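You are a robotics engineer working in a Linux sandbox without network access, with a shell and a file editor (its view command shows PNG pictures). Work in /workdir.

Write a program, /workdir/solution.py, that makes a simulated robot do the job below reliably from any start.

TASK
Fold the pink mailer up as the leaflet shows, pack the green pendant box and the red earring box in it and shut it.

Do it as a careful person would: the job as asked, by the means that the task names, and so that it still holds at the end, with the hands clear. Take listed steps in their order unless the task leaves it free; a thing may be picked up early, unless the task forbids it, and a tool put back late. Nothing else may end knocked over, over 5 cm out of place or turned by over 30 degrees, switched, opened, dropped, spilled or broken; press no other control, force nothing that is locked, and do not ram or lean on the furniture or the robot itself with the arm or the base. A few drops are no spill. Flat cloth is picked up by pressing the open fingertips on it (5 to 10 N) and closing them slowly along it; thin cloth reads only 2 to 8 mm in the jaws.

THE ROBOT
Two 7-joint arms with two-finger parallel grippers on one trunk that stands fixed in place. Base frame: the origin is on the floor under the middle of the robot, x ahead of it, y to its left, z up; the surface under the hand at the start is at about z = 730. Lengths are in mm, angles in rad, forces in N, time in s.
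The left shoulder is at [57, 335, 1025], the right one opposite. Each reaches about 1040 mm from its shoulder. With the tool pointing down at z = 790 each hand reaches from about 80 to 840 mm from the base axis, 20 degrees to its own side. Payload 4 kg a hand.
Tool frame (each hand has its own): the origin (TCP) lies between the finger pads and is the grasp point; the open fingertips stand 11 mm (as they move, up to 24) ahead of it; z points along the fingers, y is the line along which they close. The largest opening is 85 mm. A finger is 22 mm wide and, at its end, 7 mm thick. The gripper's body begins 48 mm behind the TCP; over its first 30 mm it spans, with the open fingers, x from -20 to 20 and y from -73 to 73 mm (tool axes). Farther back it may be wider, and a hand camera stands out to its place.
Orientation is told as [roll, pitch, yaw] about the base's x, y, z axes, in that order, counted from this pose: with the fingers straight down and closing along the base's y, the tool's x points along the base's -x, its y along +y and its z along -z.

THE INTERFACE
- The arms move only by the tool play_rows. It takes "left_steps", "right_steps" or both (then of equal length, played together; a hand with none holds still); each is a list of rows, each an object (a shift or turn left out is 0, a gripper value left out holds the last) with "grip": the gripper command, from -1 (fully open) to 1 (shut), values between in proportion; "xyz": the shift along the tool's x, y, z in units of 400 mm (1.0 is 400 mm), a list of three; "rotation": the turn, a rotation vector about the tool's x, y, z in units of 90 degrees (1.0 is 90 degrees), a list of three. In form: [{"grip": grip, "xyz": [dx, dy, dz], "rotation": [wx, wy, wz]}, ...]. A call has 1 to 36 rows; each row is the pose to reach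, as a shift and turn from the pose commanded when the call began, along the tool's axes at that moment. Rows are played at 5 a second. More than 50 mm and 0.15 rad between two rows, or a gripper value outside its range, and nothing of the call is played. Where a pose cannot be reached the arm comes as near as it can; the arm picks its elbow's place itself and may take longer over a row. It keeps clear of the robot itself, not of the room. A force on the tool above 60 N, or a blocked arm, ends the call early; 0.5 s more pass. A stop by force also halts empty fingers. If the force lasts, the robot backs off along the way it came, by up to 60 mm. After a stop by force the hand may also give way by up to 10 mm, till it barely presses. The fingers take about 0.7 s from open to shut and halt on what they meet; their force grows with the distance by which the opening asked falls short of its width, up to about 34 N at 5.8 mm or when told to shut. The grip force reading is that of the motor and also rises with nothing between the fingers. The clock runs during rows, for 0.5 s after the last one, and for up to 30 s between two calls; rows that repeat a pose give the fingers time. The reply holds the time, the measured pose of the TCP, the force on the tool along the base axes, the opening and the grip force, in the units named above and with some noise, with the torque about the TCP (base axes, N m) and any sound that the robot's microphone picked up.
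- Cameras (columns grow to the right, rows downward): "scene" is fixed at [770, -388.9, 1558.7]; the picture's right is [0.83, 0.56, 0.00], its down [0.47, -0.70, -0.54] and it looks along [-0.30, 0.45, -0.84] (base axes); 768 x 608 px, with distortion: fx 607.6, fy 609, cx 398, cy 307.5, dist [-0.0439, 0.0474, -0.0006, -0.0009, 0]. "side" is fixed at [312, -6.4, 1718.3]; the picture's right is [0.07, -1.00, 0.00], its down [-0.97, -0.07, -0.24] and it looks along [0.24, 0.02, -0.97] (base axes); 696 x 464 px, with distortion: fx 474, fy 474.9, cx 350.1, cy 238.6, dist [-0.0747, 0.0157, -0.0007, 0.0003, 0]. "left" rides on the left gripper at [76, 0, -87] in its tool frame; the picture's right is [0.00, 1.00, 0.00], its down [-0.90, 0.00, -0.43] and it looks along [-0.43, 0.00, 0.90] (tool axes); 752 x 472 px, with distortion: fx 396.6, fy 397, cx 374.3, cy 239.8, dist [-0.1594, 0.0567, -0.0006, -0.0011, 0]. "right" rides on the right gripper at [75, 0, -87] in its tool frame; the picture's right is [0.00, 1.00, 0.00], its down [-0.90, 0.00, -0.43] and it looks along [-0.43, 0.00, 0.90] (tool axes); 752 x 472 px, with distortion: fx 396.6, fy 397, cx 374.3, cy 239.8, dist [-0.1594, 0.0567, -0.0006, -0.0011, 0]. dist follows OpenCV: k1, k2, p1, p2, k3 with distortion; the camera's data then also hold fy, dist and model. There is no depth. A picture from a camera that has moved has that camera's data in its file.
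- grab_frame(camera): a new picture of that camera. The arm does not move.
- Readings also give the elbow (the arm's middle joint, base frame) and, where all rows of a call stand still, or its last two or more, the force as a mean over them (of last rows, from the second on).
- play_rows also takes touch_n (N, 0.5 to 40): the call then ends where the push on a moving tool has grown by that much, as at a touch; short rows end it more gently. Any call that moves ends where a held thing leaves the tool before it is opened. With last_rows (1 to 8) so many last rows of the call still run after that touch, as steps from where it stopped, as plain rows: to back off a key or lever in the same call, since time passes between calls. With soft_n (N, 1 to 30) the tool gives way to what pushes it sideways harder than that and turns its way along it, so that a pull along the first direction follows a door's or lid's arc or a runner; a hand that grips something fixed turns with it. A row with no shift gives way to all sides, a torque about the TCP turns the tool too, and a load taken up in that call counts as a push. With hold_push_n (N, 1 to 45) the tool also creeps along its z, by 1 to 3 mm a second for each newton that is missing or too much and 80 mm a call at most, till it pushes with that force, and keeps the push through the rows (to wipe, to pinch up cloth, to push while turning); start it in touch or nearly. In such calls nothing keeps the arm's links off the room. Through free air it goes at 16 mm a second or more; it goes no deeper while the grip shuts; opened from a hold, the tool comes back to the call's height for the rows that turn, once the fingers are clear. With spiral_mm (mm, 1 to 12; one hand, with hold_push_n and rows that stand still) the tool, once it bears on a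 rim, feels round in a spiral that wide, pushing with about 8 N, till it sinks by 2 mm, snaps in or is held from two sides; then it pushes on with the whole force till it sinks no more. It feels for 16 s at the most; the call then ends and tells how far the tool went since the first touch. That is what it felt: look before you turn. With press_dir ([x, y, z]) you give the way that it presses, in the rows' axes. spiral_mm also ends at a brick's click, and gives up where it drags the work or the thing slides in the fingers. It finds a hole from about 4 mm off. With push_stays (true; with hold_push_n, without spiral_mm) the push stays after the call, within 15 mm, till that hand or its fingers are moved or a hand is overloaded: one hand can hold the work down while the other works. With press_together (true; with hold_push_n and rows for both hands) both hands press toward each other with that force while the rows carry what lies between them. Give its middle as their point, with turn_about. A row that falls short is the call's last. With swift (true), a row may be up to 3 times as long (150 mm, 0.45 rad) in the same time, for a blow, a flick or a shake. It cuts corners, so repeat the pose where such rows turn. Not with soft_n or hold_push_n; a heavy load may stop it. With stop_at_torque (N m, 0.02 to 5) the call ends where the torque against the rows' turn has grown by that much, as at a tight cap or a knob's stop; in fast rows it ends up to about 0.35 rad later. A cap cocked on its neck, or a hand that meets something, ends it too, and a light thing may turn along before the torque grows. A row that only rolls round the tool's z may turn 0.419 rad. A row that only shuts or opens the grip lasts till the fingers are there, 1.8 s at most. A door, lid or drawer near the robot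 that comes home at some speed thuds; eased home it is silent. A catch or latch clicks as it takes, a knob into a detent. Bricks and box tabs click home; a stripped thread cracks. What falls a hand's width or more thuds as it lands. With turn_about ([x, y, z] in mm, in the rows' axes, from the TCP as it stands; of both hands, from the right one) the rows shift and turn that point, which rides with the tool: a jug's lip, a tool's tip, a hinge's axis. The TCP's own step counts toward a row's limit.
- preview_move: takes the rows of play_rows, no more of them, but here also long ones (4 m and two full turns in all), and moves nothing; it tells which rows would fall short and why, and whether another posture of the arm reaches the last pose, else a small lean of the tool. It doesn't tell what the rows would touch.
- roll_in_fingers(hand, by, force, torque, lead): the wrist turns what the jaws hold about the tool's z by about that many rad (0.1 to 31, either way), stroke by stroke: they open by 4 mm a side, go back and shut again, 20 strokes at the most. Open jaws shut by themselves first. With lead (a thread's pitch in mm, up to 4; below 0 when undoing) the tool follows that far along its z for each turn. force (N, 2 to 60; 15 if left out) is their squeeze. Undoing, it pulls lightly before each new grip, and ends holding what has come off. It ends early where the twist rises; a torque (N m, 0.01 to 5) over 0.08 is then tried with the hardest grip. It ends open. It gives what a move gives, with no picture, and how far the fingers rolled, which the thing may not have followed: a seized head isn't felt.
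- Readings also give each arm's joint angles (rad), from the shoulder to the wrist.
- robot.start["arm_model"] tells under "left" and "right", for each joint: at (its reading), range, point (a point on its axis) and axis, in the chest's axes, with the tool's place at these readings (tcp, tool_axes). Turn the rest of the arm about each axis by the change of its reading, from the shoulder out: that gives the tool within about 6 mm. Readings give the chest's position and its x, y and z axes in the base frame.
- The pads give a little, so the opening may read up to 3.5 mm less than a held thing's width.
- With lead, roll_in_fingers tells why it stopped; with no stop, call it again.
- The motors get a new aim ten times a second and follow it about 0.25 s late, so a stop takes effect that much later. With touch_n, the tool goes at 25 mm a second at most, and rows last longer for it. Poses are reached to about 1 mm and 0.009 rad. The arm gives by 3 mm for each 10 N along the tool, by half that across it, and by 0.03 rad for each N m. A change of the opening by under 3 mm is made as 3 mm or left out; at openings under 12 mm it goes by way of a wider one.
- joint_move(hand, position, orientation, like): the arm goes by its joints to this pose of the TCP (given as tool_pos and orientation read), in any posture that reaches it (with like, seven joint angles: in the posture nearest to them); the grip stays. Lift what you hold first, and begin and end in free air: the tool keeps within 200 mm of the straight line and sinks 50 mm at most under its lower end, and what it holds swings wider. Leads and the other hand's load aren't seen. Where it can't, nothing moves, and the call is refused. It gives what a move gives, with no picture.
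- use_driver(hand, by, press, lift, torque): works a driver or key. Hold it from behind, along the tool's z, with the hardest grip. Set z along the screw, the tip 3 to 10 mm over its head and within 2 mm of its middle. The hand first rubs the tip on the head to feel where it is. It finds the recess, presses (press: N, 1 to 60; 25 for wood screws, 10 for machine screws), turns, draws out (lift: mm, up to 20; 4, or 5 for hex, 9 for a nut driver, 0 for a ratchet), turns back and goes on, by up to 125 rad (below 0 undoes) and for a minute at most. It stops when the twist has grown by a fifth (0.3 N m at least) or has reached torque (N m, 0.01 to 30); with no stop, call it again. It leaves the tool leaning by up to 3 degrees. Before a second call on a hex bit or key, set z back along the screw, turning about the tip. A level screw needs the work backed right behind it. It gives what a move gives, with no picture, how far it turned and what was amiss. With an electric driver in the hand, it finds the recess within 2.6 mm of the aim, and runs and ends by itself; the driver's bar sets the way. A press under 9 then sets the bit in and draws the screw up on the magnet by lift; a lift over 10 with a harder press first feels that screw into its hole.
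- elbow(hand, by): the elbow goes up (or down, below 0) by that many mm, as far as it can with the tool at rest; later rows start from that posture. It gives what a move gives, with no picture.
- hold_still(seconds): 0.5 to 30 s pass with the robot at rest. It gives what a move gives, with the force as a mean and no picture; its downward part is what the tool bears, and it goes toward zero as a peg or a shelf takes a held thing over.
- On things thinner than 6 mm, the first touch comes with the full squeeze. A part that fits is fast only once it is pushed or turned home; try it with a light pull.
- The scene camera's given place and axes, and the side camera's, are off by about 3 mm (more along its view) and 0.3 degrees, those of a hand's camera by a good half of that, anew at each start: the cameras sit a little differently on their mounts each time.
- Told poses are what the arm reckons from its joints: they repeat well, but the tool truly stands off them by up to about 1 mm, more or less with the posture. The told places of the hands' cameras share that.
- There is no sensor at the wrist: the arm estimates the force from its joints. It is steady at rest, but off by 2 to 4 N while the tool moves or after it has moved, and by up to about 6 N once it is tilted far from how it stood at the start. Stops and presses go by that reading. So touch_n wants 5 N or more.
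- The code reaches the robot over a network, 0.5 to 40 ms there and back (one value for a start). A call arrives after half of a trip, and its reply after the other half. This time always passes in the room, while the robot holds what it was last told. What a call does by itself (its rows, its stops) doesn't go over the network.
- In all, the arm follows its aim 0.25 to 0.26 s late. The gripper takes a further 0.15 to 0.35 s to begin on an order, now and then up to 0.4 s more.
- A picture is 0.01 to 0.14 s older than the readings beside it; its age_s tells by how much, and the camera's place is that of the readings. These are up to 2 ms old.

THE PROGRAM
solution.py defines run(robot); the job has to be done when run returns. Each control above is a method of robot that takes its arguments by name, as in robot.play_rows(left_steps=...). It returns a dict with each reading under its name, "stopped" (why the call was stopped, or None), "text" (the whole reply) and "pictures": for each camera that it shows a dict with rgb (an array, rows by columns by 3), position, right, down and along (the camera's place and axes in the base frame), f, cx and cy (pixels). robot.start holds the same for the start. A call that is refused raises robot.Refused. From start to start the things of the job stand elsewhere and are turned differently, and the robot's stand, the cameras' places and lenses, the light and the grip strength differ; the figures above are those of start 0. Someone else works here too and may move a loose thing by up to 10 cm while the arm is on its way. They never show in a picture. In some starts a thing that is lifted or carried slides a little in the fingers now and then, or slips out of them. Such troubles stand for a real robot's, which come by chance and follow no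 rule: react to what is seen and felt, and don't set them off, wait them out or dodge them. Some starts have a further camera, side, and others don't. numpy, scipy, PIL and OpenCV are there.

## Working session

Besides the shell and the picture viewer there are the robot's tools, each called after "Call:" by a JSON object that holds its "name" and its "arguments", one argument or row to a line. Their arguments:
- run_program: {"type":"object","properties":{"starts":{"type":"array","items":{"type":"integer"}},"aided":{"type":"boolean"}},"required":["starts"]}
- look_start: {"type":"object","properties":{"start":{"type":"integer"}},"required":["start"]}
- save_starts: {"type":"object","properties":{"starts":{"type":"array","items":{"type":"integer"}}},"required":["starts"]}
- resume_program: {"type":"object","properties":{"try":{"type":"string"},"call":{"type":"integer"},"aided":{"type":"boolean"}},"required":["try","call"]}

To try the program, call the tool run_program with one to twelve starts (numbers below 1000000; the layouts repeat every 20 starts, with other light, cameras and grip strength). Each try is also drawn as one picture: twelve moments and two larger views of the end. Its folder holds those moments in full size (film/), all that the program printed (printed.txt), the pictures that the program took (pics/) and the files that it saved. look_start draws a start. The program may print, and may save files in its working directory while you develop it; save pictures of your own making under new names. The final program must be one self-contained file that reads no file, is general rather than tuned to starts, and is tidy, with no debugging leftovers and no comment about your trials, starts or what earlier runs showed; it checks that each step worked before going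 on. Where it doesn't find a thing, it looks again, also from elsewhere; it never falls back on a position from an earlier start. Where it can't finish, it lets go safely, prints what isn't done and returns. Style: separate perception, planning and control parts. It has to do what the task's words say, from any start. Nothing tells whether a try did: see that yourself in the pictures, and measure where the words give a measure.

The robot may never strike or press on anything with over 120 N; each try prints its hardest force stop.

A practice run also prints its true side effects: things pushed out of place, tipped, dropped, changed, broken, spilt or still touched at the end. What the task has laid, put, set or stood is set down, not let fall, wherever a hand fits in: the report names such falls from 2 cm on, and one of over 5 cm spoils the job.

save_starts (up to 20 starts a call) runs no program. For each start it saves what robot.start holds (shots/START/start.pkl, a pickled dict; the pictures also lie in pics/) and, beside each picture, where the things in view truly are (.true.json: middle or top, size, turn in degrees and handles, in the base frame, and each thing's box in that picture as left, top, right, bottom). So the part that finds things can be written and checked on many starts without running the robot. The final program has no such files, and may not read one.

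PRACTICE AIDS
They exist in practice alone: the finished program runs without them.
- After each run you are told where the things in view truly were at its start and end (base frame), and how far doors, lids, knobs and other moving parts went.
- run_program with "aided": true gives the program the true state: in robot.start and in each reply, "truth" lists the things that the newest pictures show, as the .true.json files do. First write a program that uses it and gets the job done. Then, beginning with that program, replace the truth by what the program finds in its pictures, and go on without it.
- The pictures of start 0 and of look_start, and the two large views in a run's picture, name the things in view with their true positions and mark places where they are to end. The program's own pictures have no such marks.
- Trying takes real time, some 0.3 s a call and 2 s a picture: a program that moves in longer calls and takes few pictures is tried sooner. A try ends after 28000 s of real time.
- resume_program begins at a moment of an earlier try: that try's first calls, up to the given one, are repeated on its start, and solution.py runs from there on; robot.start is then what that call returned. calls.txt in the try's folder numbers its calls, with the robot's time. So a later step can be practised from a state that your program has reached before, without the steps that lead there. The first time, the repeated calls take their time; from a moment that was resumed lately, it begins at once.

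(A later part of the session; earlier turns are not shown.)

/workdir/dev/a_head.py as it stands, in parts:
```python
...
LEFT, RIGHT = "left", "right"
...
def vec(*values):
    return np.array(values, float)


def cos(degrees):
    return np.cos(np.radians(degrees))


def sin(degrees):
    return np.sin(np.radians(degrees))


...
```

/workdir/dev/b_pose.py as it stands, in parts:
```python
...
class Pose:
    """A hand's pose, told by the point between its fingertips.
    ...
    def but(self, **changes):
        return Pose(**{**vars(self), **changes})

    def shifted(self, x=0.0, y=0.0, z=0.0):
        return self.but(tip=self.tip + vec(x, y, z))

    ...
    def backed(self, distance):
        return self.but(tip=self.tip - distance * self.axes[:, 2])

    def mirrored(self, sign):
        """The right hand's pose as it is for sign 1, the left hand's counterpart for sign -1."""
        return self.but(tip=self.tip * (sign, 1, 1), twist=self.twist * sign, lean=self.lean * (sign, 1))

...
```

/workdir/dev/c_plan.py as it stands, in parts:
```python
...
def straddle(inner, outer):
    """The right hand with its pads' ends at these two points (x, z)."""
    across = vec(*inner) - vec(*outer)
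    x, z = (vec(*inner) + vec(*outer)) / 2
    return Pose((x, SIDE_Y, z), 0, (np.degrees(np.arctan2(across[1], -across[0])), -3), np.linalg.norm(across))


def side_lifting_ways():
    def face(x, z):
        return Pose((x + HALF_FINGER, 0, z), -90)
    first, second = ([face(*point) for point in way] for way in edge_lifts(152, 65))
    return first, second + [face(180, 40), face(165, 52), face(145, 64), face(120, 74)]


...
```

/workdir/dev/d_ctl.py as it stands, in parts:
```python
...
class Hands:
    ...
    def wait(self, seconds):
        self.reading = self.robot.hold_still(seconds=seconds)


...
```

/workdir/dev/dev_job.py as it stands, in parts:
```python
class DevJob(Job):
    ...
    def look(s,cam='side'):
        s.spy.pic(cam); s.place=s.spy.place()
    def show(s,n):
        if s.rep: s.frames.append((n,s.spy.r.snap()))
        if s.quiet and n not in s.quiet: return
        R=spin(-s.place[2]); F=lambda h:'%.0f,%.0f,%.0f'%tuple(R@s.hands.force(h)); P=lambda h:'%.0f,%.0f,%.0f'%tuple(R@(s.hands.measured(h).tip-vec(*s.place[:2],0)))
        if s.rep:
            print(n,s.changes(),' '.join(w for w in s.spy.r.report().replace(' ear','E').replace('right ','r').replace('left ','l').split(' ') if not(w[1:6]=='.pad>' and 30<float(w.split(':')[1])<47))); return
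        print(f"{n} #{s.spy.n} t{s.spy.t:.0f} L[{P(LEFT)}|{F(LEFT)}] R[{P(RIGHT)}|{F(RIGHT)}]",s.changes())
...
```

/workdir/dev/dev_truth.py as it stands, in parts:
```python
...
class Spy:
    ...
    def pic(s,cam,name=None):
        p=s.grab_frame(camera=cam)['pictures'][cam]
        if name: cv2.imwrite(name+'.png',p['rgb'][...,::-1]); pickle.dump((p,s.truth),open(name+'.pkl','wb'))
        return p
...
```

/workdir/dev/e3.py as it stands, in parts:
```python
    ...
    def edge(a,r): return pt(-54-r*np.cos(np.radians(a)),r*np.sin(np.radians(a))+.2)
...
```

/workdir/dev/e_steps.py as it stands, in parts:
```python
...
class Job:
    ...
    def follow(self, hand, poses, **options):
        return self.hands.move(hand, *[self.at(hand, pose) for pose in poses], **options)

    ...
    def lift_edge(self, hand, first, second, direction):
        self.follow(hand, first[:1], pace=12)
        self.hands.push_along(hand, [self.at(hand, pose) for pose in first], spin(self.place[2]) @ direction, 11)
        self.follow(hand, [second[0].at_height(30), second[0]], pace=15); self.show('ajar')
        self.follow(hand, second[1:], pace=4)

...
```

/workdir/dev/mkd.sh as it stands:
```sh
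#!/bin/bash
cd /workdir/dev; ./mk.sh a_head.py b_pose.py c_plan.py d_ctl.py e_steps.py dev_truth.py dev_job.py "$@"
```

```bash
cd /workdir/dev; cat > t5.py <<'EOF'
def run(robot):
    j=DevJob(robot); h=j.hands; j.look(); j.spy.pic('left'); j.spy.pic('scene'); j.look(); j.show('start')
    M=lambda way:[p.mirrored(-1) for p in way]
    face=lambda x,z:Pose((x+11,0,z),-90)
    first,second=(M(w) for w in side_lifting_ways())
    j.lift_edge(LEFT,first,second[:6],vec(1,0,0)); j.show('lifted')
    j.follow(LEFT,M([face(180,40),face(166,50)]),pace=8); j.show('up')
    j.follow(LEFT,M([face(190,45),face(205,30),face(205,12)]),pace=15); j.show('back')
    for q in((165,11),(152,11),(146,11),(140,11),(134,11),(126,12),(116,13)):
        j.follow(LEFT,M([face(*q)]),pace=6); j.show(q)
    h.wait(3)
    j.follow(LEFT,M([face(116,18),face(175,18),face(175,0)]),pace=12); j.show('free')
    arc=lambda a,r=63:face(83+r*cos(a),max(0,66*sin(a)-4))
    j.follow(LEFT,M([face(148,0)]),pace=5); j.show('met')
    j.follow(LEFT,M([arc(a) for a in(10,20,30,40)]),pace=4); j.show('40')
    j.follow(LEFT,M([face(115,42),face(82,45)]),pace=6); h.wait(3); j.show('90')
    j.follow(LEFT,M([face(115,42),face(150,45),face(190,90)]),pace=12); j.show('free')
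    roll=M([straddle(a,b) for a,b in(((120,105),(163,55)),((92,86),(135,40)),((66,80),(108,34)),((48,68),(90,32)),((42,54),(87,30)),((46,42),(87,29)),((55,34),(86,28)),((64,30),(86,28)))])
    j.follow(LEFT,[roll[0].shifted(x=-30,z=10),roll[0]],pace=20); j.show('ready')
    for p in roll[1:]: j.follow(LEFT,[p],pace=8); j.show('roll')
    P=lambda z,w,sq=False:Pose((-80,-4,z),0,(-3,-3),w,sq)
    j.follow(LEFT,[P(28,9,True)]*8); j.show('squeezed')
    j.follow(LEFT,[P(28,50)]*5); j.show('open')
EOF
./mkd.sh t5.py
```

```text
ok
```

Call:
{"name": "resume_program", "arguments": {
  "try": "021_start18",
  "call": 85,
  "aided": true
}}

```text
start 18: the program ran to its end; ended at 272 s after 35 calls; force stops 1, the hardest at 64 N; side effects: order mailer is still touched; order mailer left inner is still touched; picture: runs/025_start18/film.png
truly, at the start (base frame, mm): pink mailer middle [426.0, 125.0, 731.0], turned -84.0 degrees; green pendant box middle [702.0, -121.0, 740.0], turned -113.0 degrees; pink mailer inside top [430.0, 125.0, 733.0], turned -84.0 degrees; red earring box middle [562.0, -76.0, 741.0], turned -82.0 degrees; pink mailer left back ear middle [500.0, 237.0, 731.0], turned to 0.0 degrees (shut 90.0, open 0.0); pink mailer back wall middle [512.0, 134.0, 731.0], turned to -0.0 degrees (shut 90.0, open 0.0); pink mailer left lid wing middle [586.0, 238.0, 731.0], turned to 0.0 degrees (shut 90.0, open 0.0); pink mailer left outer wall middle [414.0, 240.0, 731.0], turned to -0.0 degrees (shut 90.0, open 0.0); pink mailer left wall top middle [410.0, 276.0, 731.0], turned to 0.0 degrees (shut 90.0, open 0.0); pink mailer lid middle [596.0, 143.0, 731.0], turned to -0.0 degrees (shut 90.0, open 0.0); pink mailer left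 inner wall middle [406.0, 311.0, 731.0], turned to 0.0 degrees (shut 90.0, open 0.0); folded teal t-shirt middle [515.0, -252.0, 760.0], turned -89.0 degrees; pink mailer left front ear middle [330.0, 219.0, 731.0], turned to -0.0 degrees (shut 90.0, open 0.0); pink mailer right back ear middle [521.0, 31.0, 731.0], turned to 0.0 degrees (shut 90.0, open 0.0); pink mailer tuck flap middle [677.0, 151.0, 731.0], turned to -0.0 degrees (shut 90.0, open 0.0); pink mailer front wall middle [340.0, 116.0, 731.0], turned to 0.0 degrees (shut 90.0, open 0.0)
truly, at the end (base frame, mm): pink mailer middle [401.0, 123.0, 731.0], turned -90.0 degrees; green pendant box middle [702.0, -121.0, 740.0], turned -113.0 degrees; red earring box middle [562.0, -76.0, 741.0], turned -82.0 degrees; pink mailer left front ear middle [364.0, 206.0, 767.0], turned to 83.9 degrees (shut 90.0, open 0.0); pink mailer right front ear middle [364.0, 42.0, 767.0], turned to 86.2 degrees (shut 90.0, open 0.0); pink mailer left inner wall middle [401.0, 246.0, 753.0], turned to 150.2 degrees (shut 90.0, open 0.0); pink mailer left back ear middle [441.0, 205.0, 768.0], turned to 85.6 degrees (shut 90.0, open 0.0); pink mailer left outer wall middle [401.0, 239.0, 738.0], turned to 10.6 degrees (shut 90.0, open 0.0); pink mailer right back ear middle [441.0, 40.0, 768.0], turned to 83.3 degrees (shut 90.0, open 0.0); pink mailer front wall middle [340.0, 123.0, 763.0], turned to 77.8 degrees (shut 90.0, open 0.0); pink mailer left wall top middle [401.0, 274.0, 744.0], turned to 5.0 degrees (shut 90.0, open 0.0); pink mailer right outer wall middle [401.0, 7.0, 731.0], turned to 0.0 degrees (shut 90.0, open 0.0); pink mailer back wall middle [464.0, 123.0, 763.0], turned to 74.2 degrees (shut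 90.0, open 0.0); pink mailer left lid wing middle [487.0, 219.0, 845.0], turned to 0.1 degrees (shut 90.0, open 0.0); pink mailer lid middle [487.0, 123.0, 845.0], turned to 0.4 degrees (shut 90.0, open 0.0); pink mailer right lid wing middle [487.0, 27.0, 845.0], turned to 0.3 degrees (shut 90.0, open 0.0)
truly, parts that move: pink mailer left back ear turns from 90 (shut) to 0 (open) degrees: 0 at the start, 0 to 85.8 on the way, 85.6 at the end; pink mailer back wall turns from 90 (shut) to 0 (open) degrees: -0 at the start, -0 to 74.3 on the way, 74.2 at the end; pink mailer left lid wing turns from 90 (shut) to 0 (open) degrees: 0 at the start, 0 to 0.1 on the way, 0.1 at the end; pink mailer left outer wall turns from 90 (shut) to 0 (open) degrees: -0 at the start, -0.1 to 35 on the way, 10.6 at the end; pink mailer left wall top turns from 90 (shut) to 0 (open) degrees: 0 at the start, -1.8 to 14 on the way, 5 at the end; pink mailer lid turns from 90 (shut) to 0 (open) degrees: -0 at the start, -0 to 0.4 on the way, 0.4 at the end; pink mailer left inner wall turns from 90 (shut) to 0 (open) degrees: 0 at the start, 0 to 154.7 on the way, 150.2 at the end; pink mailer left front ear turns from 90 (shut) to 0 (open) degrees: -0 at the start, -0 to 86.3 on the way, 83.9 at the end
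start #4 t215 L[-236,-1,41|2,1,0] R[46,-8,5|1,-1,40] back=74 front=77 LFE=86 RBE=83 RFE=86 |-128 401 0 w0,0
ajar #8 t223 L[-236,-1,1|1,2,1] R[46,-8,5|1,-2,41] LI=6 |-128 401 0 w0,0
lifted #9 t227 L[-209,-0,33|-3,2,2] R[46,-8,5|1,-1,41] LBE=86 LI=34 LT=13 |-127 401 0 w0,0
up #10 t228 L[-177,-1,51|0,1,-1] R[46,-8,5|1,-1,40] LI=61 LO=6 |-127 401 0 w0,0
back #11 t230 L[-216,-1,12|-1,1,2] R[46,-8,5|1,-1,40] LI=36 LO=-0 LT=3 |-127 401 0 w0,0
(165, 11) #12 t232 L[-179,-0,24|-6,-5,33] R[46,-8,5|1,-1,40] LI=80 LT=-1 |-127 401 0 w0,0
(152, 11) #13 t233 L[-167,-0,25|-9,-5,36] R[46,-8,5|1,-1,40] LI=92 |-127 401 0 w0,0
(146, 11) #14 t234 L[-166,-0,26|-16,-4,36] R[46,-8,5|1,-1,40] LI=94 |-127 401 0 w0,0
(140, 11) #15 t235 L[-165,0,26|-23,-4,38] R[46,-8,5|1,-1,40] LI=95 |-127 401 0 w0,0
(134, 11) #16 t235 L[-146,-1,12|-1,1,3] R[46,-8,5|2,-2,41] LI=149 LT=9 |-127 401 0 w0,0
(126, 12) #17 t236 L[-137,-0,13|-1,2,2] R[46,-8,5|1,-1,41] LI=155 |-127 401 0 w0,0
(116, 13) #18 t237 L[-127,0,14|0,2,1] R[46,-8,5|1,-1,41]  |-127 401 0 w0,0
free #20 t243 L[-186,-0,1|1,0,-1] R[46,-8,5|1,-2,42] LI=90 LT=3 |-127 401 0 w0,0
met #21 t244 L[-166,-1,1|-10,0,1] R[46,-8,5|2,-2,41] LI=104 |-127 401 0 w0,0
40 #22 t247 L[-152,-1,42|-16,0,11] R[47,-8,5|2,-2,41] LO=35 LT=6 |-127 401 0 w0,0
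  #23 play_rows: stopped in row 8 (left hand): the force on the tool passed its limit at 64 N (the readings are from  
90 #24 t253 L[-128,1,63|1,2,0] R[47,-8,5|0,-1,3] LI=102 LO=34 LT=2 |-123 401 0 w0,0
free #25 t256 L[-202,-1,90|2,-1,-2] R[47,-8,5|1,-1,3] LI=90 LO=21 |-123 402 0 w0,0
ready #26 t260 L[-142,-5,81|2,5,-1] R[47,-8,5|0,-1,3]  |-123 402 0 w66,0
roll #27 t262 L[-115,-5,64|1,2,-0] R[47,-7,5|0,-1,3] LI=106 |-123 401 1 w63,0
roll #28 t263 L[-88,-5,57|2,4,-1] R[47,-7,5|0,-1,3] LI=149 LO=18 LT=6 |-123 402 0 w63,0
roll #29 t264 L[-69,-6,51|1,1,0] R[47,-7,5|0,-0,3] LI=153 |-123 402 0 w56,0
roll #30 t265 L[-65,-5,43|1,1,1] R[47,-7,5|0,-0,3]  |-123 402 0 w52,0
roll #31 t266 L[-67,-5,37|2,1,2] R[47,-7,5|0,-0,3]  |-123 402 0 w44,0
roll #32 t268 L[-71,-5,32|3,1,1] R[47,-7,5|-0,-0,3] LI=154 LO=20 |-123 402 0 w32,0
roll #33 t269 L[-75,-5,29|2,1,1] R[47,-7,5|0,-0,3]  |-123 402 0 w22,0
squeezed #34 t271 L[-80,-5,29|6,0,-0] R[46,-8,5|-0,-1,3] LFE=83 LO=16 |-123 401 0 w4,0
open #35 t272 L[-80,-5,29|2,-1,3] R[47,-8,5|-0,-1,3] LI=150 LO=11 |-123 401 0 w50,0
```

```bash
cd /workdir; sed -n '/^def run/,$p' runs/023_start18/solution.py; sed -n '/^def run/,$p' runs/022_start18/solution.py; ls runs/025_start18/film runs/025_start18/pics; cat runs/025_start18/pics/*left.true.json 2>/dev/null | head -50
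```

```text
def run(robot):
    j=DevJob(robot); h=j.hands; j.look(); j.spy.pic('left'); j.spy.pic('scene'); j.look()
    def sh(n):
        h.wait(1); A=j.spy.angles(); print(n,np.round(h.measured(LEFT).tip-vec(*j.place[:2],0),1),np.round(h.force(LEFT),1),np.round(h.reading['left_torque'],2),[A['left '+k] for k in('outer','top','inner')],[k for k in('outer','top','inner') if 'left '+k not in j.spy.angles(j.spy.fresh)])
    face=lambda x,z:Pose((x+11,0,z),-90).mirrored(-1)
    j.follow(LEFT,[face(215,45)]); sh('free')
    j.follow(LEFT,[face(232,45),face(232,4)],pace=10); sh('free')
    for q in((205,10),(190,12),(170,12),(160,12),(140,12),(120,16),(100,22),(88,24)):
        j.follow(LEFT,[face(*q)],pace=6); sh(q)
    h.wait(6); sh('held')
    j.follow(LEFT,[face(120,16),face(160,12),face(215,12)],pace=12); sh('free')
def run(robot):
    j=DevJob(robot); h=j.hands; j.look(); j.spy.pic('left'); j.spy.pic('scene'); j.look(); h.aim[LEFT]=h.aim[LEFT].but(squeeze=True); j.show('start')
    h.wait(8); j.show('waited')
    top=Pose((80,0,63),-270,(0,-4),50)
    j.follow(RIGHT,[Pose((46,-8,100),-270,(12,-2)),top.at_height(100),top.at_height(76)]); j.show('over')
    j.follow(RIGHT,[top.at_height(55)],pace=5); j.show('pressed')
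    L=h.aim[LEFT]
    def P(z,w,sq=False): return Pose((-80,-4,z),0,(-3,-3),w,sq)
    j.follow(LEFT,[P(30,30)]*4); j.show('eased')
    j.follow(LEFT,[P(30,9,True)]*6); j.show('again')
    h.wait(4); j.show('waited')
    j.follow(LEFT,[P(15,9,True)],pace=4); j.show('down')
    j.follow(LEFT,[P(30,9,True)]*2+[P(30,40)]*4); j.show('open')
    j.follow(LEFT,[P(30,70)]*4); j.show('open')
runs/025_start18/film:
00_214s.png
01_215s.png
02_215s.png
03_227s.png
04_227s.png
05_241s.png
06_241s.png
07_256s.png
08_256s.png
09_271s.png
10_271s.png
11_272s.png

runs/025_start18/pics:
116_side.json
116_side.png
117_left.json
117_left.png
118_scene.json
118_scene.png
119_side.json
119_side.png
```

```bash
cd /workdir/dev
cat > t5.py <<'EOF'
def run(robot):
    j=DevJob(robot); h=j.hands; j.look(); j.spy.pic('left'); j.spy.pic('scene'); j.look(); j.show('start')
    M=lambda way:[p.mirrored(-1) for p in way]
    face=lambda x,z:Pose((x+11,0,z),-90)
    first,second=(M(w) for w in side_lifting_ways())
    j.lift_edge(LEFT,first,second[:6],vec(1,0,0)); j.show('lifted')
    for way in(((183,48),(169,63)),((153,76),(139,84),(123,91)),((100,94),(81,87)),((76,79),),((70,75),),((66,68),),((65,58),),((65,48),)):
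        j.follow(LEFT,M([face(*q) for q in way]),pace=6); j.show(way[-1])
    h.wait(5); j.show('held')
    j.follow(LEFT,M([face(68,70),face(90,85),face(150,100)]),pace=12); j.show('free')
EOF
./mkd.sh t5.py
```

```text
ok
```

Call:
{"name": "resume_program", "arguments": {
  "try": "021_start18",
  "call": 85,
  "aided": true
}}

```text
start 18: the program ran to its end; ended at 246 s after 19 calls; force stops 0; side effects: order mailer is still touched; picture: runs/026_start18/film.png
truly, at the start (base frame, mm): pink mailer middle [426.0, 125.0, 731.0], turned -84.0 degrees; green pendant box middle [702.0, -121.0, 740.0], turned -113.0 degrees; pink mailer inside top [430.0, 125.0, 733.0], turned -84.0 degrees; red earring box middle [562.0, -76.0, 741.0], turned -82.0 degrees; pink mailer left back ear middle [500.0, 237.0, 731.0], turned to 0.0 degrees (shut 90.0, open 0.0); pink mailer back wall middle [512.0, 134.0, 731.0], turned to -0.0 degrees (shut 90.0, open 0.0); pink mailer left lid wing middle [586.0, 238.0, 731.0], turned to 0.0 degrees (shut 90.0, open 0.0); pink mailer left outer wall middle [414.0, 240.0, 731.0], turned to -0.0 degrees (shut 90.0, open 0.0); pink mailer left wall top middle [410.0, 276.0, 731.0], turned to 0.0 degrees (shut 90.0, open 0.0); pink mailer lid middle [596.0, 143.0, 731.0], turned to -0.0 degrees (shut 90.0, open 0.0); pink mailer left inner wall middle [406.0, 311.0, 731.0], turned to 0.0 degrees (shut 90.0, open 0.0); folded teal t-shirt middle [515.0, -252.0, 760.0], turned -89.0 degrees; pink mailer left front ear middle [330.0, 219.0, 731.0], turned to -0.0 degrees (shut 90.0, open 0.0); pink mailer right back ear middle [521.0, 31.0, 731.0], turned to 0.0 degrees (shut 90.0, open 0.0); pink mailer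 tuck flap middle [677.0, 151.0, 731.0], turned to -0.0 degrees (shut 90.0, open 0.0); pink mailer front wall middle [340.0, 116.0, 731.0], turned to 0.0 degrees (shut 90.0, open 0.0)
truly, at the end (base frame, mm): pink mailer middle [401.0, 128.0, 731.0], turned -90.0 degrees; green pendant box middle [702.0, -121.0, 740.0], turned -113.0 degrees; pink mailer inside top [405.0, 128.0, 733.0], turned -90.0 degrees; red earring box middle [562.0, -76.0, 741.0], turned -82.0 degrees; pink mailer right front ear middle [364.0, 46.0, 767.0], turned to 86.3 degrees (shut 90.0, open 0.0); pink mailer left inner wall middle [401.0, 264.0, 807.0], turned to 58.9 degrees (shut 90.0, open 0.0); pink mailer right back ear middle [441.0, 45.0, 768.0], turned to 83.4 degrees (shut 90.0, open 0.0); pink mailer right outer wall middle [402.0, 12.0, 732.0], turned to 0.1 degrees (shut 90.0, open 0.0); pink mailer front wall middle [340.0, 127.0, 763.0], turned to 77.2 degrees (shut 90.0, open 0.0); pink mailer left wall top middle [401.0, 266.0, 773.0], turned to 1.5 degrees (shut 90.0, open 0.0); pink mailer back wall middle [464.0, 128.0, 763.0], turned to 75.4 degrees (shut 90.0, open 0.0); pink mailer left lid wing middle [484.0, 224.0, 845.0], turned to 0.1 degrees (shut 90.0, open 0.0); pink mailer left outer wall middle [401.0, 237.0, 751.0], turned to 37.0 degrees (shut 90.0, open 0.0); pink mailer left back ear middle [440.0, 210.0, 768.0], turned to 83.8 degrees (shut 90.0, open 0.0); pink mailer left front ear middle [363.0, 209.0, 767.0], turned to 86.3 degrees (shut 90.0, open 0.0); pink mailer right lid wing middle [485.0, 32.0, 845.0], turned to 0.3 degrees (shut 90.0, open 0.0)
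truly, parts that move: pink mailer left back ear turns from 90 (shut) to 0 (open) degrees: 0 at the start, 0 to 101.9 on the way, 83.8 at the end; pink mailer back wall turns from 90 (shut) to 0 (open) degrees: -0 at the start, -0 to 75.4 on the way, 75.4 at the end; pink mailer left lid wing turns from 90 (shut) to 0 (open) degrees: 0 at the start, 0 to 0.1 on the way, 0.1 at the end; pink mailer left outer wall turns from 90 (shut) to 0 (open) degrees: -0 at the start, -0 to 68.6 on the way, 37 at the end; pink mailer left wall top turns from 90 (shut) to 0 (open) degrees: 0 at the start, -0.3 to 14.3 on the way, 1.5 at the end; pink mailer lid turns from 90 (shut) to 0 (open) degrees: -0 at the start, -0 to 0.4 on the way, 0.4 at the end; pink mailer left inner wall turns from 90 (shut) to 0 (open) degrees: 0 at the start, 0 to 101.1 on the way, 58.9 at the end; pink mailer left front ear turns from 90 (shut) to 0 (open) degrees: -0 at the start, -0 to 86.3 on the way, 86.3 at the end
start #4 t215 L[-236,-1,41|2,1,0] R[46,-8,5|1,-1,40] back=74 front=77 LFE=86 RBE=83 RFE=86 |-128 401 0 w0,0
ajar #8 t222 L[-236,-1,0|2,0,0] R[46,-8,5|1,-1,40] LI=6 |-128 401 0 w0,0
lifted #9 t226 L[-209,0,33|-3,-1,1] R[46,-8,5|1,-1,41] LBE=86 LI=34 LT=14 |-127 401 0 w0,0
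(169, 63) #10 t228 L[-180,0,64|-0,0,0] R[46,-8,5|1,-1,41] LI=48 LO=13 |-127 401 0 w0,0
(123, 91) #11 t231 L[-134,0,91|0,2,1] R[46,-8,5|1,-1,40] LI=59 LO=38 |-127 401 0 w0,0
(81, 87) #12 t233 L[-92,0,88|-1,0,1] R[46,-8,5|1,-1,41] LI=79 LO=57 |-127 401 0 w0,0
(76, 79) #13 t234 L[-87,0,79|1,0,2] R[46,-8,5|1,-1,41] LI=90 |-127 401 0 w0,0
(70, 75) #14 t235 L[-81,0,75|1,1,1] R[46,-8,5|1,-1,40] LI=94 LO=62 |-127 401 0 w0,0
(66, 68) #15 t236 L[-77,0,71|1,-1,7] R[46,-8,5|1,-1,41] LBE=90 LI=100 LO=64 |-127 401 0 w0,0
(65, 58) #16 t237 L[-73,0,69|2,-5,29] R[46,-8,5|1,-1,40] LBE=98 LI=101 LO=68 LT=11 |-127 401 0 w0,0
(65, 48) #17 t238 L[-72,0,69|2,-9,52] R[46,-8,5|0,-0,39] LBE=101 |-127 401 0 w0,0
held #18 t243 L[-72,1,69|2,-8,51] R[46,-8,5|0,-0,39]  |-128 401 0 w0,0
free #19 t246 L[-161,0,101|1,1,1] R[46,-8,5|1,-1,41] LBE=84 LI=59 LO=37 LT=2 |-128 401 0 w0,0
```

```bash
cd /workdir/dev; cat > t5.py <<'EOF'
def run(robot):
    j=DevJob(robot); h=j.hands; j.look(); j.spy.pic('left'); j.spy.pic('scene'); j.look(); j.show('start')
    M=lambda way:[p.mirrored(-1) for p in way]
    def face(x,z,lean=0):
        return Pose((x+11*cos(lean),0,z-11*sin(lean)),-90,(lean,0))
    first,second=(M(w) for w in side_lifting_ways())
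    j.lift_edge(LEFT,first,second[:6],vec(1,0,0)); j.show('lifted')
    arc=lambda a:face(83+104*cos(a),104*sin(a))
    j.follow(LEFT,M([face(183,47)]+[arc(a) for a in(36,48,60,72,84,93)]),pace=7); h.wait(3); j.show('arc')
    j.follow(LEFT,M([arc(75),face(190,100,10),face(180,35,15)]),pace=16); j.show('out')
    for way in(((140,33,15),),((110,45,10),(86,55)),((85,77),),((79,77),),((75,73),),((72,68),),((69,62),),((67,55),)):
        j.follow(LEFT,M([face(*q) for q in way]),pace=6); j.show(way[-1])
    h.wait(5); j.show('held')
    j.follow(LEFT,M([face(68,70),face(90,85),face(150,100)]),pace=12); j.show('free')
EOF
./mkd.sh t5.py
```

```text
ok
```

Call:
{"name": "resume_program", "arguments": {
  "try": "021_start18",
  "call": 85,
  "aided": true
}}

```text
start 18: the program ran to its end; ended at 257 s after 22 calls; force stops 0; side effects: order mailer is still touched; picture: runs/027_start18/film.png
truly, at the start (base frame, mm): pink mailer middle [426.0, 125.0, 731.0], turned -84.0 degrees; green pendant box middle [702.0, -121.0, 740.0], turned -113.0 degrees; pink mailer inside top [430.0, 125.0, 733.0], turned -84.0 degrees; red earring box middle [562.0, -76.0, 741.0], turned -82.0 degrees; pink mailer left back ear middle [500.0, 237.0, 731.0], turned to 0.0 degrees (shut 90.0, open 0.0); pink mailer back wall middle [512.0, 134.0, 731.0], turned to -0.0 degrees (shut 90.0, open 0.0); pink mailer left lid wing middle [586.0, 238.0, 731.0], turned to 0.0 degrees (shut 90.0, open 0.0); pink mailer left outer wall middle [414.0, 240.0, 731.0], turned to -0.0 degrees (shut 90.0, open 0.0); pink mailer left wall top middle [410.0, 276.0, 731.0], turned to 0.0 degrees (shut 90.0, open 0.0); pink mailer lid middle [596.0, 143.0, 731.0], turned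 to -0.0 degrees (shut 90.0, open 0.0); pink mailer left inner wall middle [406.0, 311.0, 731.0], turned to 0.0 degrees (shut 90.0, open 0.0); folded teal t-shirt middle [515.0, -252.0, 760.0], turned -89.0 degrees; pink mailer left front ear middle [330.0, 219.0, 731.0], turned to -0.0 degrees (shut 90.0, open 0.0); pink mailer right back ear middle [521.0, 31.0, 731.0], turned to 0.0 degrees (shut 90.0, open 0.0); pink mailer tuck flap middle [677.0, 151.0, 731.0], turned to -0.0 degrees (shut 90.0, open 0.0); pink mailer front wall middle [340.0, 116.0, 731.0], turned to 0.0 degrees (shut 90.0, open 0.0)
truly, at the end (base frame, mm): pink mailer middle [401.0, 128.0, 731.0], turned -90.0 degrees; green pendant box middle [702.0, -121.0, 740.0], turned -113.0 degrees; pink mailer inside top [405.0, 128.0, 733.0], turned -90.0 degrees; red earring box middle [562.0, -76.0, 741.0], turned -82.0 degrees; pink mailer right front ear middle [358.0, 46.0, 769.0], turned to 86.3 degrees (shut 90.0, open 0.0); pink mailer left inner wall middle [401.0, 247.0, 827.0], turned to 25.1 degrees (shut 90.0, open 0.0); pink mailer right back ear middle [451.0, 45.0, 770.0], turned to 83.4 degrees (shut 90.0, open 0.0); pink mailer right outer wall middle [402.0, 12.0, 732.0], turned to 0.1 degrees (shut 90.0, open 0.0); pink mailer front wall middle [335.0, 127.0, 761.0], turned to 67.9 degrees (shut 90.0, open 0.0); pink mailer left wall top middle [401.0, 243.0, 792.0], turned to -0.4 degrees (shut 90.0, open 0.0); pink mailer back wall middle [472.0, 128.0, 760.0], turned to 60.0 degrees (shut 90.0, open 0.0); pink mailer left outer wall middle [401.0, 226.0, 760.0], turned to 61.9 degrees (shut 90.0, open 0.0); pink mailer left front ear middle [357.0, 208.0, 769.0], turned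 to 88.4 degrees (shut 90.0, open 0.0); pink mailer left back ear middle [450.0, 209.0, 770.0], turned to 87.6 degrees (shut 90.0, open 0.0); pink mailer left lid wing middle [513.0, 224.0, 833.0], turned to 0.1 degrees (shut 90.0, open 0.0); pink mailer right inner wall middle [403.0, -59.0, 732.0], turned to 0.4 degrees (shut 90.0, open 0.0)
truly, parts that move: pink mailer left back ear turns from 90 (shut) to 0 (open) degrees: 0 at the start, 0 to 149.4 on the way, 87.6 at the end; pink mailer back wall turns from 90 (shut) to 0 (open) degrees: -0 at the start, -0 to 74.3 on the way, 60 at the end; pink mailer left lid wing turns from 90 (shut) to 0 (open) degrees: 0 at the start, 0 to 0.1 on the way, 0.1 at the end; pink mailer left outer wall turns from 90 (shut) to 0 (open) degrees: -0 at the start, -0 to 110.8 on the way, 61.9 at the end; pink mailer left wall top turns from 90 (shut) to 0 (open) degrees: 0 at the start, -4.5 to 14.3 on the way, -0.4 at the end; pink mailer lid turns from 90 (shut) to 0 (open) degrees: -0 at the start, -0 to 0.4 on the way, 0.4 at the end; pink mailer left inner wall turns from 90 (shut) to 0 (open) degrees: 0 at the start, 0 to 50.4 on the way, 25.1 at the end; pink mailer left front ear turns from 90 (shut) to 0 (open) degrees: -0 at the start, -0 to 151 on the way, 88.4 at the end
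start #4 t215 L[-236,-1,41|2,1,0] R[46,-8,5|1,-1,40] back=74 front=77 LFE=86 RBE=83 RFE=86 |-128 401 0 w0,0
ajar #8 t222 L[-236,-1,0|2,0,0] R[46,-8,5|1,-1,40] LI=6 |-128 401 0 w0,0
lifted #9 t226 L[-209,0,33|-3,-1,1] R[46,-8,5|1,-1,41] LBE=86 LI=34 LT=14 |-127 401 0 w0,0
arc #11 t235 L[-89,0,105|2,-1,0] R[46,-8,5|1,-1,41] LI=49 LO=70 LT=11 |-127 401 0 w0,0
out #12 t238 L[-190,-0,33|2,1,-0] R[46,-8,5|1,-1,40] LI=26 LO=36 LT=1 |-127 401 0 w0,0
(140, 33, 15) #13 t240 L[-151,-0,31|1,-1,0] R[46,-8,5|1,-1,41] LI=28 LO=43 |-127 401 0 w0,0
(86, 55) #14 t244 L[-97,0,55|0,0,-0] R[46,-8,5|1,-1,41] LBE=89 LFE=89 LI=26 LO=88 |-127 401 0 w0,0
(85, 77) #15 t245 L[-96,-0,77|1,1,-1] R[46,-8,5|2,-2,42]  |-127 401 0 w0,0
(79, 77) #16 t246 L[-91,-0,77|-1,2,1] R[46,-8,5|1,-1,41] LBE=95 LFE=96 LO=92 LT=3 |-127 401 0 w0,0
(75, 73) #17 t246 L[-87,0,75|-3,1,6] R[46,-8,5|1,-1,40] LBE=107 LFE=111 LO=95 LT=5 |-127 401 0 w0,0
(72, 68) #18 t247 L[-83,-0,72|-3,2,13] R[46,-8,5|1,-1,40] back=73 front=76 LBE=126 LFE=135 LO=98 |-127 401 0 w0,0
(69, 62) #19 t248 L[-78,0,71|0,-4,23] R[46,-8,5|1,-1,40] back=71 front=73 LBE=143 LFE=149 LO=103 |-127 401 0 w0,0
(67, 55) #20 t249 L[-74,0,70|1,-7,38] R[46,-8,5|0,-1,40] back=68 front=70 LBE=149 LFE=151 LO=106 LT=4 |-127 401 0 w0,0
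held #21 t254 L[-70,1,68|9,-7,33] R[46,-8,5|0,-0,40] back=58 front=60 LBE=144 LFE=147 LO=111 LT=-4 |-128 401 0 w0,0
free #22 t257 L[-161,-1,99|1,1,0] R[46,-8,5|1,-1,41] back=60 front=68 LBE=88 LFE=88 LO=62 LT=-0 |-128 401 0 w0,0
```

```bash
cd /workdir/dev
cat > t5.py <<'EOF'
def run(robot):
    j=DevJob(robot); h=j.hands; j.look(); j.spy.pic('left'); j.spy.pic('scene'); j.look(); h.aim[LEFT]=h.aim[LEFT].but(squeeze=True); j.show('start')
    P=lambda z,w,sq=False,x=80:Pose((-x,-4,z),0,(0,-3),w,sq)
    j.follow(LEFT,[P(29,9,True)]*5); j.show('squeezed')
    j.follow(LEFT,[P(29,70)]*5+[P(100,70)]); j.show('open')
    j.follow(LEFT,[P(100,0)]*4+[P(78,0)]); j.show('over')
    for z in(66,58,50,43):
        j.follow(LEFT,[P(z,0,x=79)],pace=4); j.show(z)
    h.wait(6); j.show('held'); j.spy.pic('left','a')
    j.follow(LEFT,[P(72,0),P(100,0)],pace=10); j.show('free')
    j.follow(LEFT,[P(100,80,x=70)]*4+[P(22,80,x=70)]); j.show('down')
    for w in(40,25,15):
        j.follow(LEFT,[P(22,w)]*3); j.show(w)
    j.follow(LEFT,[P(22,9,True)]*6); j.show('squeezed'); print(h.reading['text'])
    j.follow(LEFT,[P(22,50)]*5); j.show('open')
EOF
./mkd.sh t5.py
```

```text
ok
```

Call:
{"name": "resume_program", "arguments": {
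  "try": "021_start18",
  "call": 102,
  "aided": true
}}

```text
start 18: the program ran to its end; ended at 276 s after 20 calls; force stops 1, the hardest at 66 N; side effects: tee tray was pushed out of place; order mailer left inner is still touched; picture: runs/028_start18/film.png
truly, at the start (base frame, mm): pink mailer middle [426.0, 125.0, 731.0], turned -84.0 degrees; green pendant box middle [702.0, -121.0, 740.0], turned -113.0 degrees; pink mailer inside top [430.0, 125.0, 733.0], turned -84.0 degrees; red earring box middle [562.0, -76.0, 741.0], turned -82.0 degrees; pink mailer left back ear middle [500.0, 237.0, 731.0], turned to 0.0 degrees (shut 90.0, open 0.0); pink mailer back wall middle [512.0, 134.0, 731.0], turned to -0.0 degrees (shut 90.0, open 0.0); pink mailer left lid wing middle [586.0, 238.0, 731.0], turned to 0.0 degrees (shut 90.0, open 0.0); pink mailer left outer wall middle [414.0, 240.0, 731.0], turned to -0.0 degrees (shut 90.0, open 0.0); pink mailer left wall top middle [410.0, 276.0, 731.0], turned to 0.0 degrees (shut 90.0, open 0.0); pink mailer lid middle [596.0, 143.0, 731.0], turned to -0.0 degrees (shut 90.0, open 0.0); pink mailer left inner wall middle [406.0, 311.0, 731.0], turned to 0.0 degrees (shut 90.0, open 0.0); folded teal t-shirt middle [515.0, -252.0, 760.0], turned -89.0 degrees; pink mailer left front ear middle [330.0, 219.0, 731.0], turned to -0.0 degrees (shut 90.0, open 0.0); pink mailer right back ear middle [521.0, 31.0, 731.0], turned to 0.0 degrees (shut 90.0, open 0.0); pink mailer tuck flap middle [677.0, 151.0, 731.0], turned to -0.0 degrees (shut 90.0, open 0.0); pink mailer front wall middle [340.0, 116.0, 731.0], turned to 0.0 degrees (shut 90.0, open 0.0)
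truly, at the end (base frame, mm): pink mailer middle [400.0, 61.0, 732.0], turned -90.0 degrees; green pendant box middle [702.0, -121.0, 740.0], turned -113.0 degrees; pink mailer inside top [404.0, 61.0, 733.0], turned -90.0 degrees; red earring box middle [562.0, -76.0, 741.0], turned -82.0 degrees; pink mailer left inner wall middle [399.0, 213.0, 788.0], turned to 41.0 degrees (shut 90.0, open 0.0); pink mailer left wall top middle [399.0, 208.0, 753.0], turned to 28.2 degrees (shut 90.0, open 0.0); pink mailer left outer wall middle [399.0, 175.0, 741.0], turned to 17.3 degrees (shut 90.0, open 0.0); pink mailer front wall middle [338.0, 60.0, 763.0], turned to 76.5 degrees (shut 90.0, open 0.0); pink mailer left front ear middle [360.0, 149.0, 767.0], turned to 69.4 degrees (shut 90.0, open 0.0); pink mailer back wall middle [463.0, 61.0, 763.0], turned to 74.5 degrees (shut 90.0, open 0.0); pink mailer left back ear middle [439.0, 144.0, 768.0], turned to 81.6 degrees (shut 90.0, open 0.0); pink mailer lid middle [485.0, 61.0, 845.0], turned to 0.1 degrees (shut 90.0, open 0.0); pink mailer right front ear middle [362.0, -21.0, 767.0], turned to 85.8 degrees (shut 90.0, open 0.0); pink mailer right back ear middle [440.0, -22.0, 768.0], turned to 82.9 degrees (shut 90.0, open 0.0); pink mailer left lid wing middle [485.0, 157.0, 845.0], turned to 0.1 degrees (shut 90.0, open 0.0); pink mailer right outer wall middle [400.0, -55.0, 732.0], turned to -0.0 degrees (shut 90.0, open 0.0)
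truly, parts that move: pink mailer left back ear turns from 90 (shut) to 0 (open) degrees: 0 at the start, 0 to 98.3 on the way, 81.6 at the end; pink mailer back wall turns from 90 (shut) to 0 (open) degrees: -0 at the start, -0 to 76.7 on the way, 74.5 at the end; pink mailer left lid wing turns from 90 (shut) to 0 (open) degrees: 0 at the start, 0 to 0.1 on the way, 0.1 at the end; pink mailer left outer wall turns from 90 (shut) to 0 (open) degrees: -0 at the start, -0 to 90.3 on the way, 17.3 at the end; pink mailer left wall top turns from 90 (shut) to 0 (open) degrees: 0 at the start, 0 to 43.9 on the way, 28.2 at the end; pink mailer lid turns from 90 (shut) to 0 (open) degrees: -0 at the start, -0 to 0.3 on the way, 0.1 at the end; pink mailer left inner wall turns from 90 (shut) to 0 (open) degrees: 0 at the start, 0 to 123.5 on the way, 41 at the end; pink mailer left front ear turns from 90 (shut) to 0 (open) degrees: -0 at the start, -0 to 94.8 on the way, 69.4 at the end
start #4 t250 L[-76,-3,29|1,1,8] R[44,-1,40|-1,0,0] back=76 front=78 LBE=90 LFE=90 LI=123 LO=90 LT=40 RBE=83 RFE=86 |-133 401 0 tilt1 w20,0
squeezed #5 t251 L[-79,-4,29|2,2,6] R[44,-1,40|-1,0,0] LT=44 |-136 400 -1 w17,0
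open #6 t253 L[-79,-5,99|0,1,0] R[44,-1,40|-1,0,1] LBE=86 LFE=86 LI=72 LO=51 LT=20 |-128 400 0 w71,0
over #7 t255 L[-79,-5,76|0,2,1] R[44,-1,40|-1,1,1] LI=88 LT=24 |-128 400 0 w0,0
66 #8 t256 L[-77,-4,70|0,-3,14] R[44,-1,40|-1,0,1] LBE=88 LI=93 |-128 400 0 w0,0
58 #9 t257 L[-76,-4,70|-0,-5,35] R[44,-2,40|-0,0,1] LBE=92 LFE=89 |-128 400 0 w0,0
50 #10 t258 L[-73,-4,69|1,-7,52] R[44,-2,41|-1,0,1] LBE=98 LFE=95 LO=54 |-128 400 0 w0,0
  #11 play_rows: stopped in row 2 (left hand): the force on the tool passed its limit at 66 N (the readings are from  
43 #11 t259 L[-72,-3,70|0,1,5] R[44,-1,40|-1,-0,0] LBE=94 LFE=90 |-128 400 0 w0,0
held #12 t265 L[-72,-3,70|0,1,5] R[44,-1,40|-1,-0,0]  |-128 400 0 w0,0
free #14 t267 L[-81,-4,99|2,0,1] R[44,-1,40|-1,-0,0] back=77 LBE=82 LFE=86 LI=72 LO=49 LT=20 |-128 400 0 w0,0
down #15 t268 L[-71,-4,20|2,1,-0] R[44,-1,40|-0,-0,-0] LI=83 LO=15 |-92 425 10 w80,0
40 #16 t269 L[-80,-5,21|2,2,-0] R[44,-1,40|-0,-0,-0] back=75 LFE=64 LI=71 LO=21 |-82 394 -3 w38,0
25 #17 t271 L[-80,-4,21|2,1,0] R[44,-1,40|-0,0,-0] LFE=69 LI=68 LO=22 LT=19 |-76 395 -3 w25,0
15 #18 t273 L[-80,-4,22|1,2,3] R[44,-1,40|-0,0,-0] LI=48 LT=32 |-72 396 -2 w16,0
squeezed #19 t275 L[-80,-4,20|3,2,2] R[44,-1,40|-0,-0,-0] LI=34 LO=16 LT=44 |-65 399 -1 w5,0
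t: 274.9
left_tool_pos: [395.4, 213.1, 774.3]
left_orientation: [-0.003, -0.054, 0.002]
left_ft_force: [2.1, -3.4, 1.6]
left_mean force: [2.04, -2.44, 2.61]
left_torque: [0.66, 0.39, -0.04]
left_width: 4.7
left_grasp_force: 4.1
left_joint angles: [-0.335, 0.876, -1.019, 2.183, 1.225, 0.792, 1.616]
left_elbow: [359.0, 442.9, 1298.1]
right_tool_pos: [398.4, 84.1, 793.6]
right_orientation: [-0.056, -0.218, 1.576]
right_ft_force: [-0.1, 0.1, -0.1]
right_mean force: [0.01, 0.11, -0.19]
right_torque: [0.09, 0.12, -0.05]
right_width: 0.0
right_grasp_force: 25.5
right_joint angles: [1.03, 0.731, 0.321, 1.761, -0.635, 0.564, -1.855]
right_elbow: [210.9, -90.8, 1336.1]
left joints allow a turn about the tool's z of: [1.571, -6.283]
chest position: [0.0, 0.0, 1024.9]
chest axes: [[1.0, 0.0, 0.0], [0.0, 1.0, 0.0], [0.0, 0.0, 1.0]]
stops so far: 1, the hardest at 66 N
open #20 t276 L[-80,-4,20|2,0,0] R[44,-1,40|-0,0,-0] LI=41 LO=17 LT=28 |-61 400 0 w50,0
```

```bash
cd /workdir/dev
cat > t5.py <<'EOF'
def run(robot):
    j=DevJob(robot); h=j.hands; j.look(); j.spy.pic('left'); j.spy.pic('scene'); j.look(); j.show('start')
    M=lambda way:[p.mirrored(-1) for p in way]
    def clamp(lo,lean,w=2.6,out=3.0,push=0):
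        return Pose((83+(65.2-push)*cos(lo)+out*sin(lean),-4,1.3+(65.2-push)*sin(lo)+out*cos(lean)),0,(lean,-2),w,w<3)
    ready=clamp(38,26,50,out=12)
    j.follow(LEFT,M([Pose((215,0,60),-90,(15,0)),Pose((215,0,140),-90,(15,0)),ready.backed(85),ready]),pace=20); j.show('ready')
    j.follow(LEFT,M([clamp(50,18,24,6),clamp(65,10,20,4),clamp(80,10,16)]),pace=7); j.show('up')
    j.follow(LEFT,M([clamp(80,10)]*6)); j.show('clamped')
    for lo,lean in((65,6),(50,2),(35,-2),(20,-8),(10,-14)):
        j.follow(LEFT,M([clamp(lo,lean)]),pace=5); j.show(lo)
    h.wait(4); j.show('held')
    j.follow(LEFT,M([clamp(30,-14),clamp(50,-14),clamp(65,-14)]),pace=7); j.show('back')
    j.follow(LEFT,M([clamp(65,-14,50,8)]*5+[clamp(65,-14,50,80)]),pace=15); j.show('free')
EOF
./mkd.sh t5.py; sed -n 94,99p ../runs/027_start18/calls.txt
```

```text
ok
94 225.9 s play_rows
95 231.7 s play_rows
96 235.2 s hold_still
97 238.3 s play_rows
98 240.2 s play_rows
99 243.7 s play_rows
```

Call:
{"name": "resume_program", "arguments": {
  "try": "027_start18",
  "call": 97,
  "aided": true
}}

```text
start 18: the program ran to its end; ended at 268 s after 15 calls; force stops 0; side effects: order mailer is still touched; picture: runs/029_start18/film.png
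truly, at the start (base frame, mm): pink mailer middle [426.0, 125.0, 731.0], turned -84.0 degrees; green pendant box middle [702.0, -121.0, 740.0], turned -113.0 degrees; pink mailer inside top [430.0, 125.0, 733.0], turned -84.0 degrees; red earring box middle [562.0, -76.0, 741.0], turned -82.0 degrees; pink mailer left back ear middle [500.0, 237.0, 731.0], turned to 0.0 degrees (shut 90.0, open 0.0); pink mailer back wall middle [512.0, 134.0, 731.0], turned to -0.0 degrees (shut 90.0, open 0.0); pink mailer left lid wing middle [586.0, 238.0, 731.0], turned to 0.0 degrees (shut 90.0, open 0.0); pink mailer left outer wall middle [414.0, 240.0, 731.0], turned to -0.0 degrees (shut 90.0, open 0.0); pink mailer left wall top middle [410.0, 276.0, 731.0], turned to 0.0 degrees (shut 90.0, open 0.0); pink mailer lid middle [596.0, 143.0, 731.0], turned to -0.0 degrees (shut 90.0, open 0.0); pink mailer left inner wall middle [406.0, 311.0, 731.0], turned to 0.0 degrees (shut 90.0, open 0.0); folded teal t-shirt middle [515.0, -252.0, 760.0], turned -89.0 degrees; pink mailer left front ear middle [330.0, 219.0, 731.0], turned to -0.0 degrees (shut 90.0, open 0.0); pink mailer right back ear middle [521.0, 31.0, 731.0], turned to 0.0 degrees (shut 90.0, open 0.0); pink mailer tuck flap middle [677.0, 151.0, 731.0], turned to -0.0 degrees (shut 90.0, open 0.0); pink mailer front wall middle [340.0, 116.0, 731.0], turned to 0.0 degrees (shut 90.0, open 0.0)
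truly, at the end (base frame, mm): pink mailer middle [401.0, 127.0, 731.0], turned -90.0 degrees; green pendant box middle [702.0, -121.0, 740.0], turned -113.0 degrees; pink mailer inside top [405.0, 127.0, 733.0], turned -90.0 degrees; red earring box middle [562.0, -76.0, 741.0], turned -82.0 degrees; pink mailer right front ear middle [364.0, 46.0, 767.0], turned to 86.3 degrees (shut 90.0, open 0.0); pink mailer right back ear middle [441.0, 45.0, 768.0], turned to 83.3 degrees (shut 90.0, open 0.0); pink mailer right outer wall middle [402.0, 11.0, 732.0], turned to 0.2 degrees (shut 90.0, open 0.0); pink mailer front wall middle [340.0, 127.0, 763.0], turned to 77.2 degrees (shut 90.0, open 0.0); pink mailer back wall middle [464.0, 128.0, 763.0], turned to 74.3 degrees (shut 90.0, open 0.0); pink mailer left lid wing middle [486.0, 224.0, 845.0], turned to 0.1 degrees (shut 90.0, open 0.0); pink mailer left inner wall middle [400.0, 273.0, 803.0], turned to 21.4 degrees (shut 90.0, open 0.0); pink mailer left front ear middle [363.0, 208.0, 767.0], turned to 86.3 degrees (shut 90.0, open 0.0); pink mailer left back ear middle [440.0, 209.0, 768.0], turned to 85.6 degrees (shut 90.0, open 0.0); pink mailer left wall top middle [400.0, 268.0, 769.0], turned to 30.3 degrees (shut 90.0, open 0.0); pink mailer lid middle [487.0, 128.0, 845.0], turned to 0.4 degrees (shut 90.0, open 0.0); pink mailer right lid wing middle [487.0, 32.0, 845.0], turned to 0.3 degrees (shut 90.0, open 0.0)
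truly, parts that move: pink mailer left back ear turns from 90 (shut) to 0 (open) degrees: 0 at the start, 0 to 86.2 on the way, 85.6 at the end; pink mailer back wall turns from 90 (shut) to 0 (open) degrees: -0 at the start, -0 to 74.3 on the way, 74.3 at the end; pink mailer left lid wing turns from 90 (shut) to 0 (open) degrees: 0 at the start, 0 to 0.1 on the way, 0.1 at the end; pink mailer left outer wall turns from 90 (shut) to 0 (open) degrees: -0 at the start, -0 to 80.3 on the way, 64.7 at the end; pink mailer left wall top turns from 90 (shut) to 0 (open) degrees: 0 at the start, -5 to 56.9 on the way, 30.3 at the end; pink mailer lid turns from 90 (shut) to 0 (open) degrees: -0 at the start, -0 to 0.4 on the way, 0.4 at the end; pink mailer left inner wall turns from 90 (shut) to 0 (open) degrees: 0 at the start, 0 to 50.4 on the way, 21.4 at the end; pink mailer left front ear turns from 90 (shut) to 0 (open) degrees: -0 at the start, -0 to 86.6 on the way, 86.3 at the end
start #4 t238 L[-191,-0,33|2,1,-0] R[45,-8,5|1,-1,40] back=74 front=77 LBE=86 LFE=86 LI=26 LO=36 LT=1 RBE=83 RFE=86 |-127 401 0 w0,0
ready #5 t244 L[-140,-5,52|3,3,1] R[45,-8,5|1,-1,40]  |-127 401 0 w50,0
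up #6 t246 L[-95,-4,68|-0,1,-1] R[45,-8,5|1,-1,41] LI=18 LO=75 LT=-0 |-127 401 0 w16,0
clamped #7 t252 L[-95,-4,68|-0,3,-0] R[45,-8,5|1,-1,41] LI=6 LO=80 LT=-5 |-127 401 0 w3,0
65 #8 t254 L[-111,-4,63|1,1,2] R[45,-8,5|1,-1,41] LI=15 LO=67 LT=4 |-127 401 0 w4,0
50 #9 t255 L[-126,-4,55|0,0,3] R[45,-8,5|1,-1,41] LI=26 LO=52 LT=10 |-127 401 0 w4,0
35 #10 t256 L[-138,-4,43|-1,-1,3] R[45,-8,5|1,-1,40] LI=36 LO=37 LT=19 |-127 401 0 w5,0
20 #11 t257 L[-147,-4,27|-4,0,5] R[45,-8,5|1,-1,41] LI=37 LO=21 LT=40 |-127 401 0 w5,0
10 #12 t258 L[-150,-4,16|-3,0,4] R[45,-8,5|1,-1,41] LO=11 LT=56 |-127 401 0 w5,0
held #13 t263 L[-150,-4,16|-3,1,4] R[45,-8,5|1,-1,40]  |-127 401 0 w5,0
back #14 t266 L[-112,-4,64|-1,1,4] R[45,-8,5|1,-1,40] LI=13 LO=65 LT=28 |-127 401 0 w3,0
free #15 t268 L[-92,-4,138|1,0,1] R[45,-8,5|1,-1,40] LI=21 LT=30 |-127 401 0 w50,0
```

```bash
cd /workdir/dev
cat > t5.py <<'EOF'
def run(robot):
    j=DevJob(robot); h=j.hands; j.look(); j.spy.pic('left'); j.spy.pic('scene'); j.look(); j.show('start')
    h.aim[LEFT]=h.aim[LEFT].but(squeeze=True)
    M=lambda way:[p.mirrored(-1) for p in way]
    def clamp(lo,lean,w=2.6,out=3.0,push=0):
        return Pose((83+(65.2-push)*cos(lo)+out*sin(lean),-4,1.3+(65.2-push)*sin(lo)+out*cos(lean)),0,(lean,-2),w,w<3)
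    j.follow(LEFT,M([clamp(65,6),clamp(50,0,push=2),clamp(35,-8,push=5)]),pace=6); j.show(35)
    j.follow(LEFT,M([clamp(22,-18,push=9)]),pace=6); j.show(22)
    j.follow(LEFT,M([clamp(16,-27,push=11)]),pace=6); j.show(16)
    h.wait(4); j.show('held')
    j.follow(LEFT,M([clamp(30,-27,push=2),clamp(45,-24),clamp(60,-20)]),pace=7); j.show('back')
    j.follow(LEFT,M([clamp(60,-20,60,8)]*2+[clamp(60,-10,60,70),Pose((175,-4,125),0,(25,-3),60)]),pace=15); j.show('free')
    roll=M([straddle(a,b) for a,b in(((135,92),(175,50)),((105,84),(145,42)),((72,80),(110,36)),((50,66),(90,32)),((42,52),(87,30)),((46,42),(87,29)),((55,34),(86,28)),((64,30),(86,28)))])
    j.follow(LEFT,[roll[0]],pace=20); j.show('ready')
    for p in roll[1:]: j.follow(LEFT,[p],pace=8); j.show('roll')
    P=lambda z,w,sq=False:Pose((-80,-4,z),0,(-3,-3),w,sq)
    j.follow(LEFT,[P(28,9,True)]*3); j.show('squeezed'); h.wait(3); j.show('held')
    j.follow(LEFT,[P(28,40)]*2); j.show('open')
EOF
./mkd.sh t5.py
```

```text
ok
```

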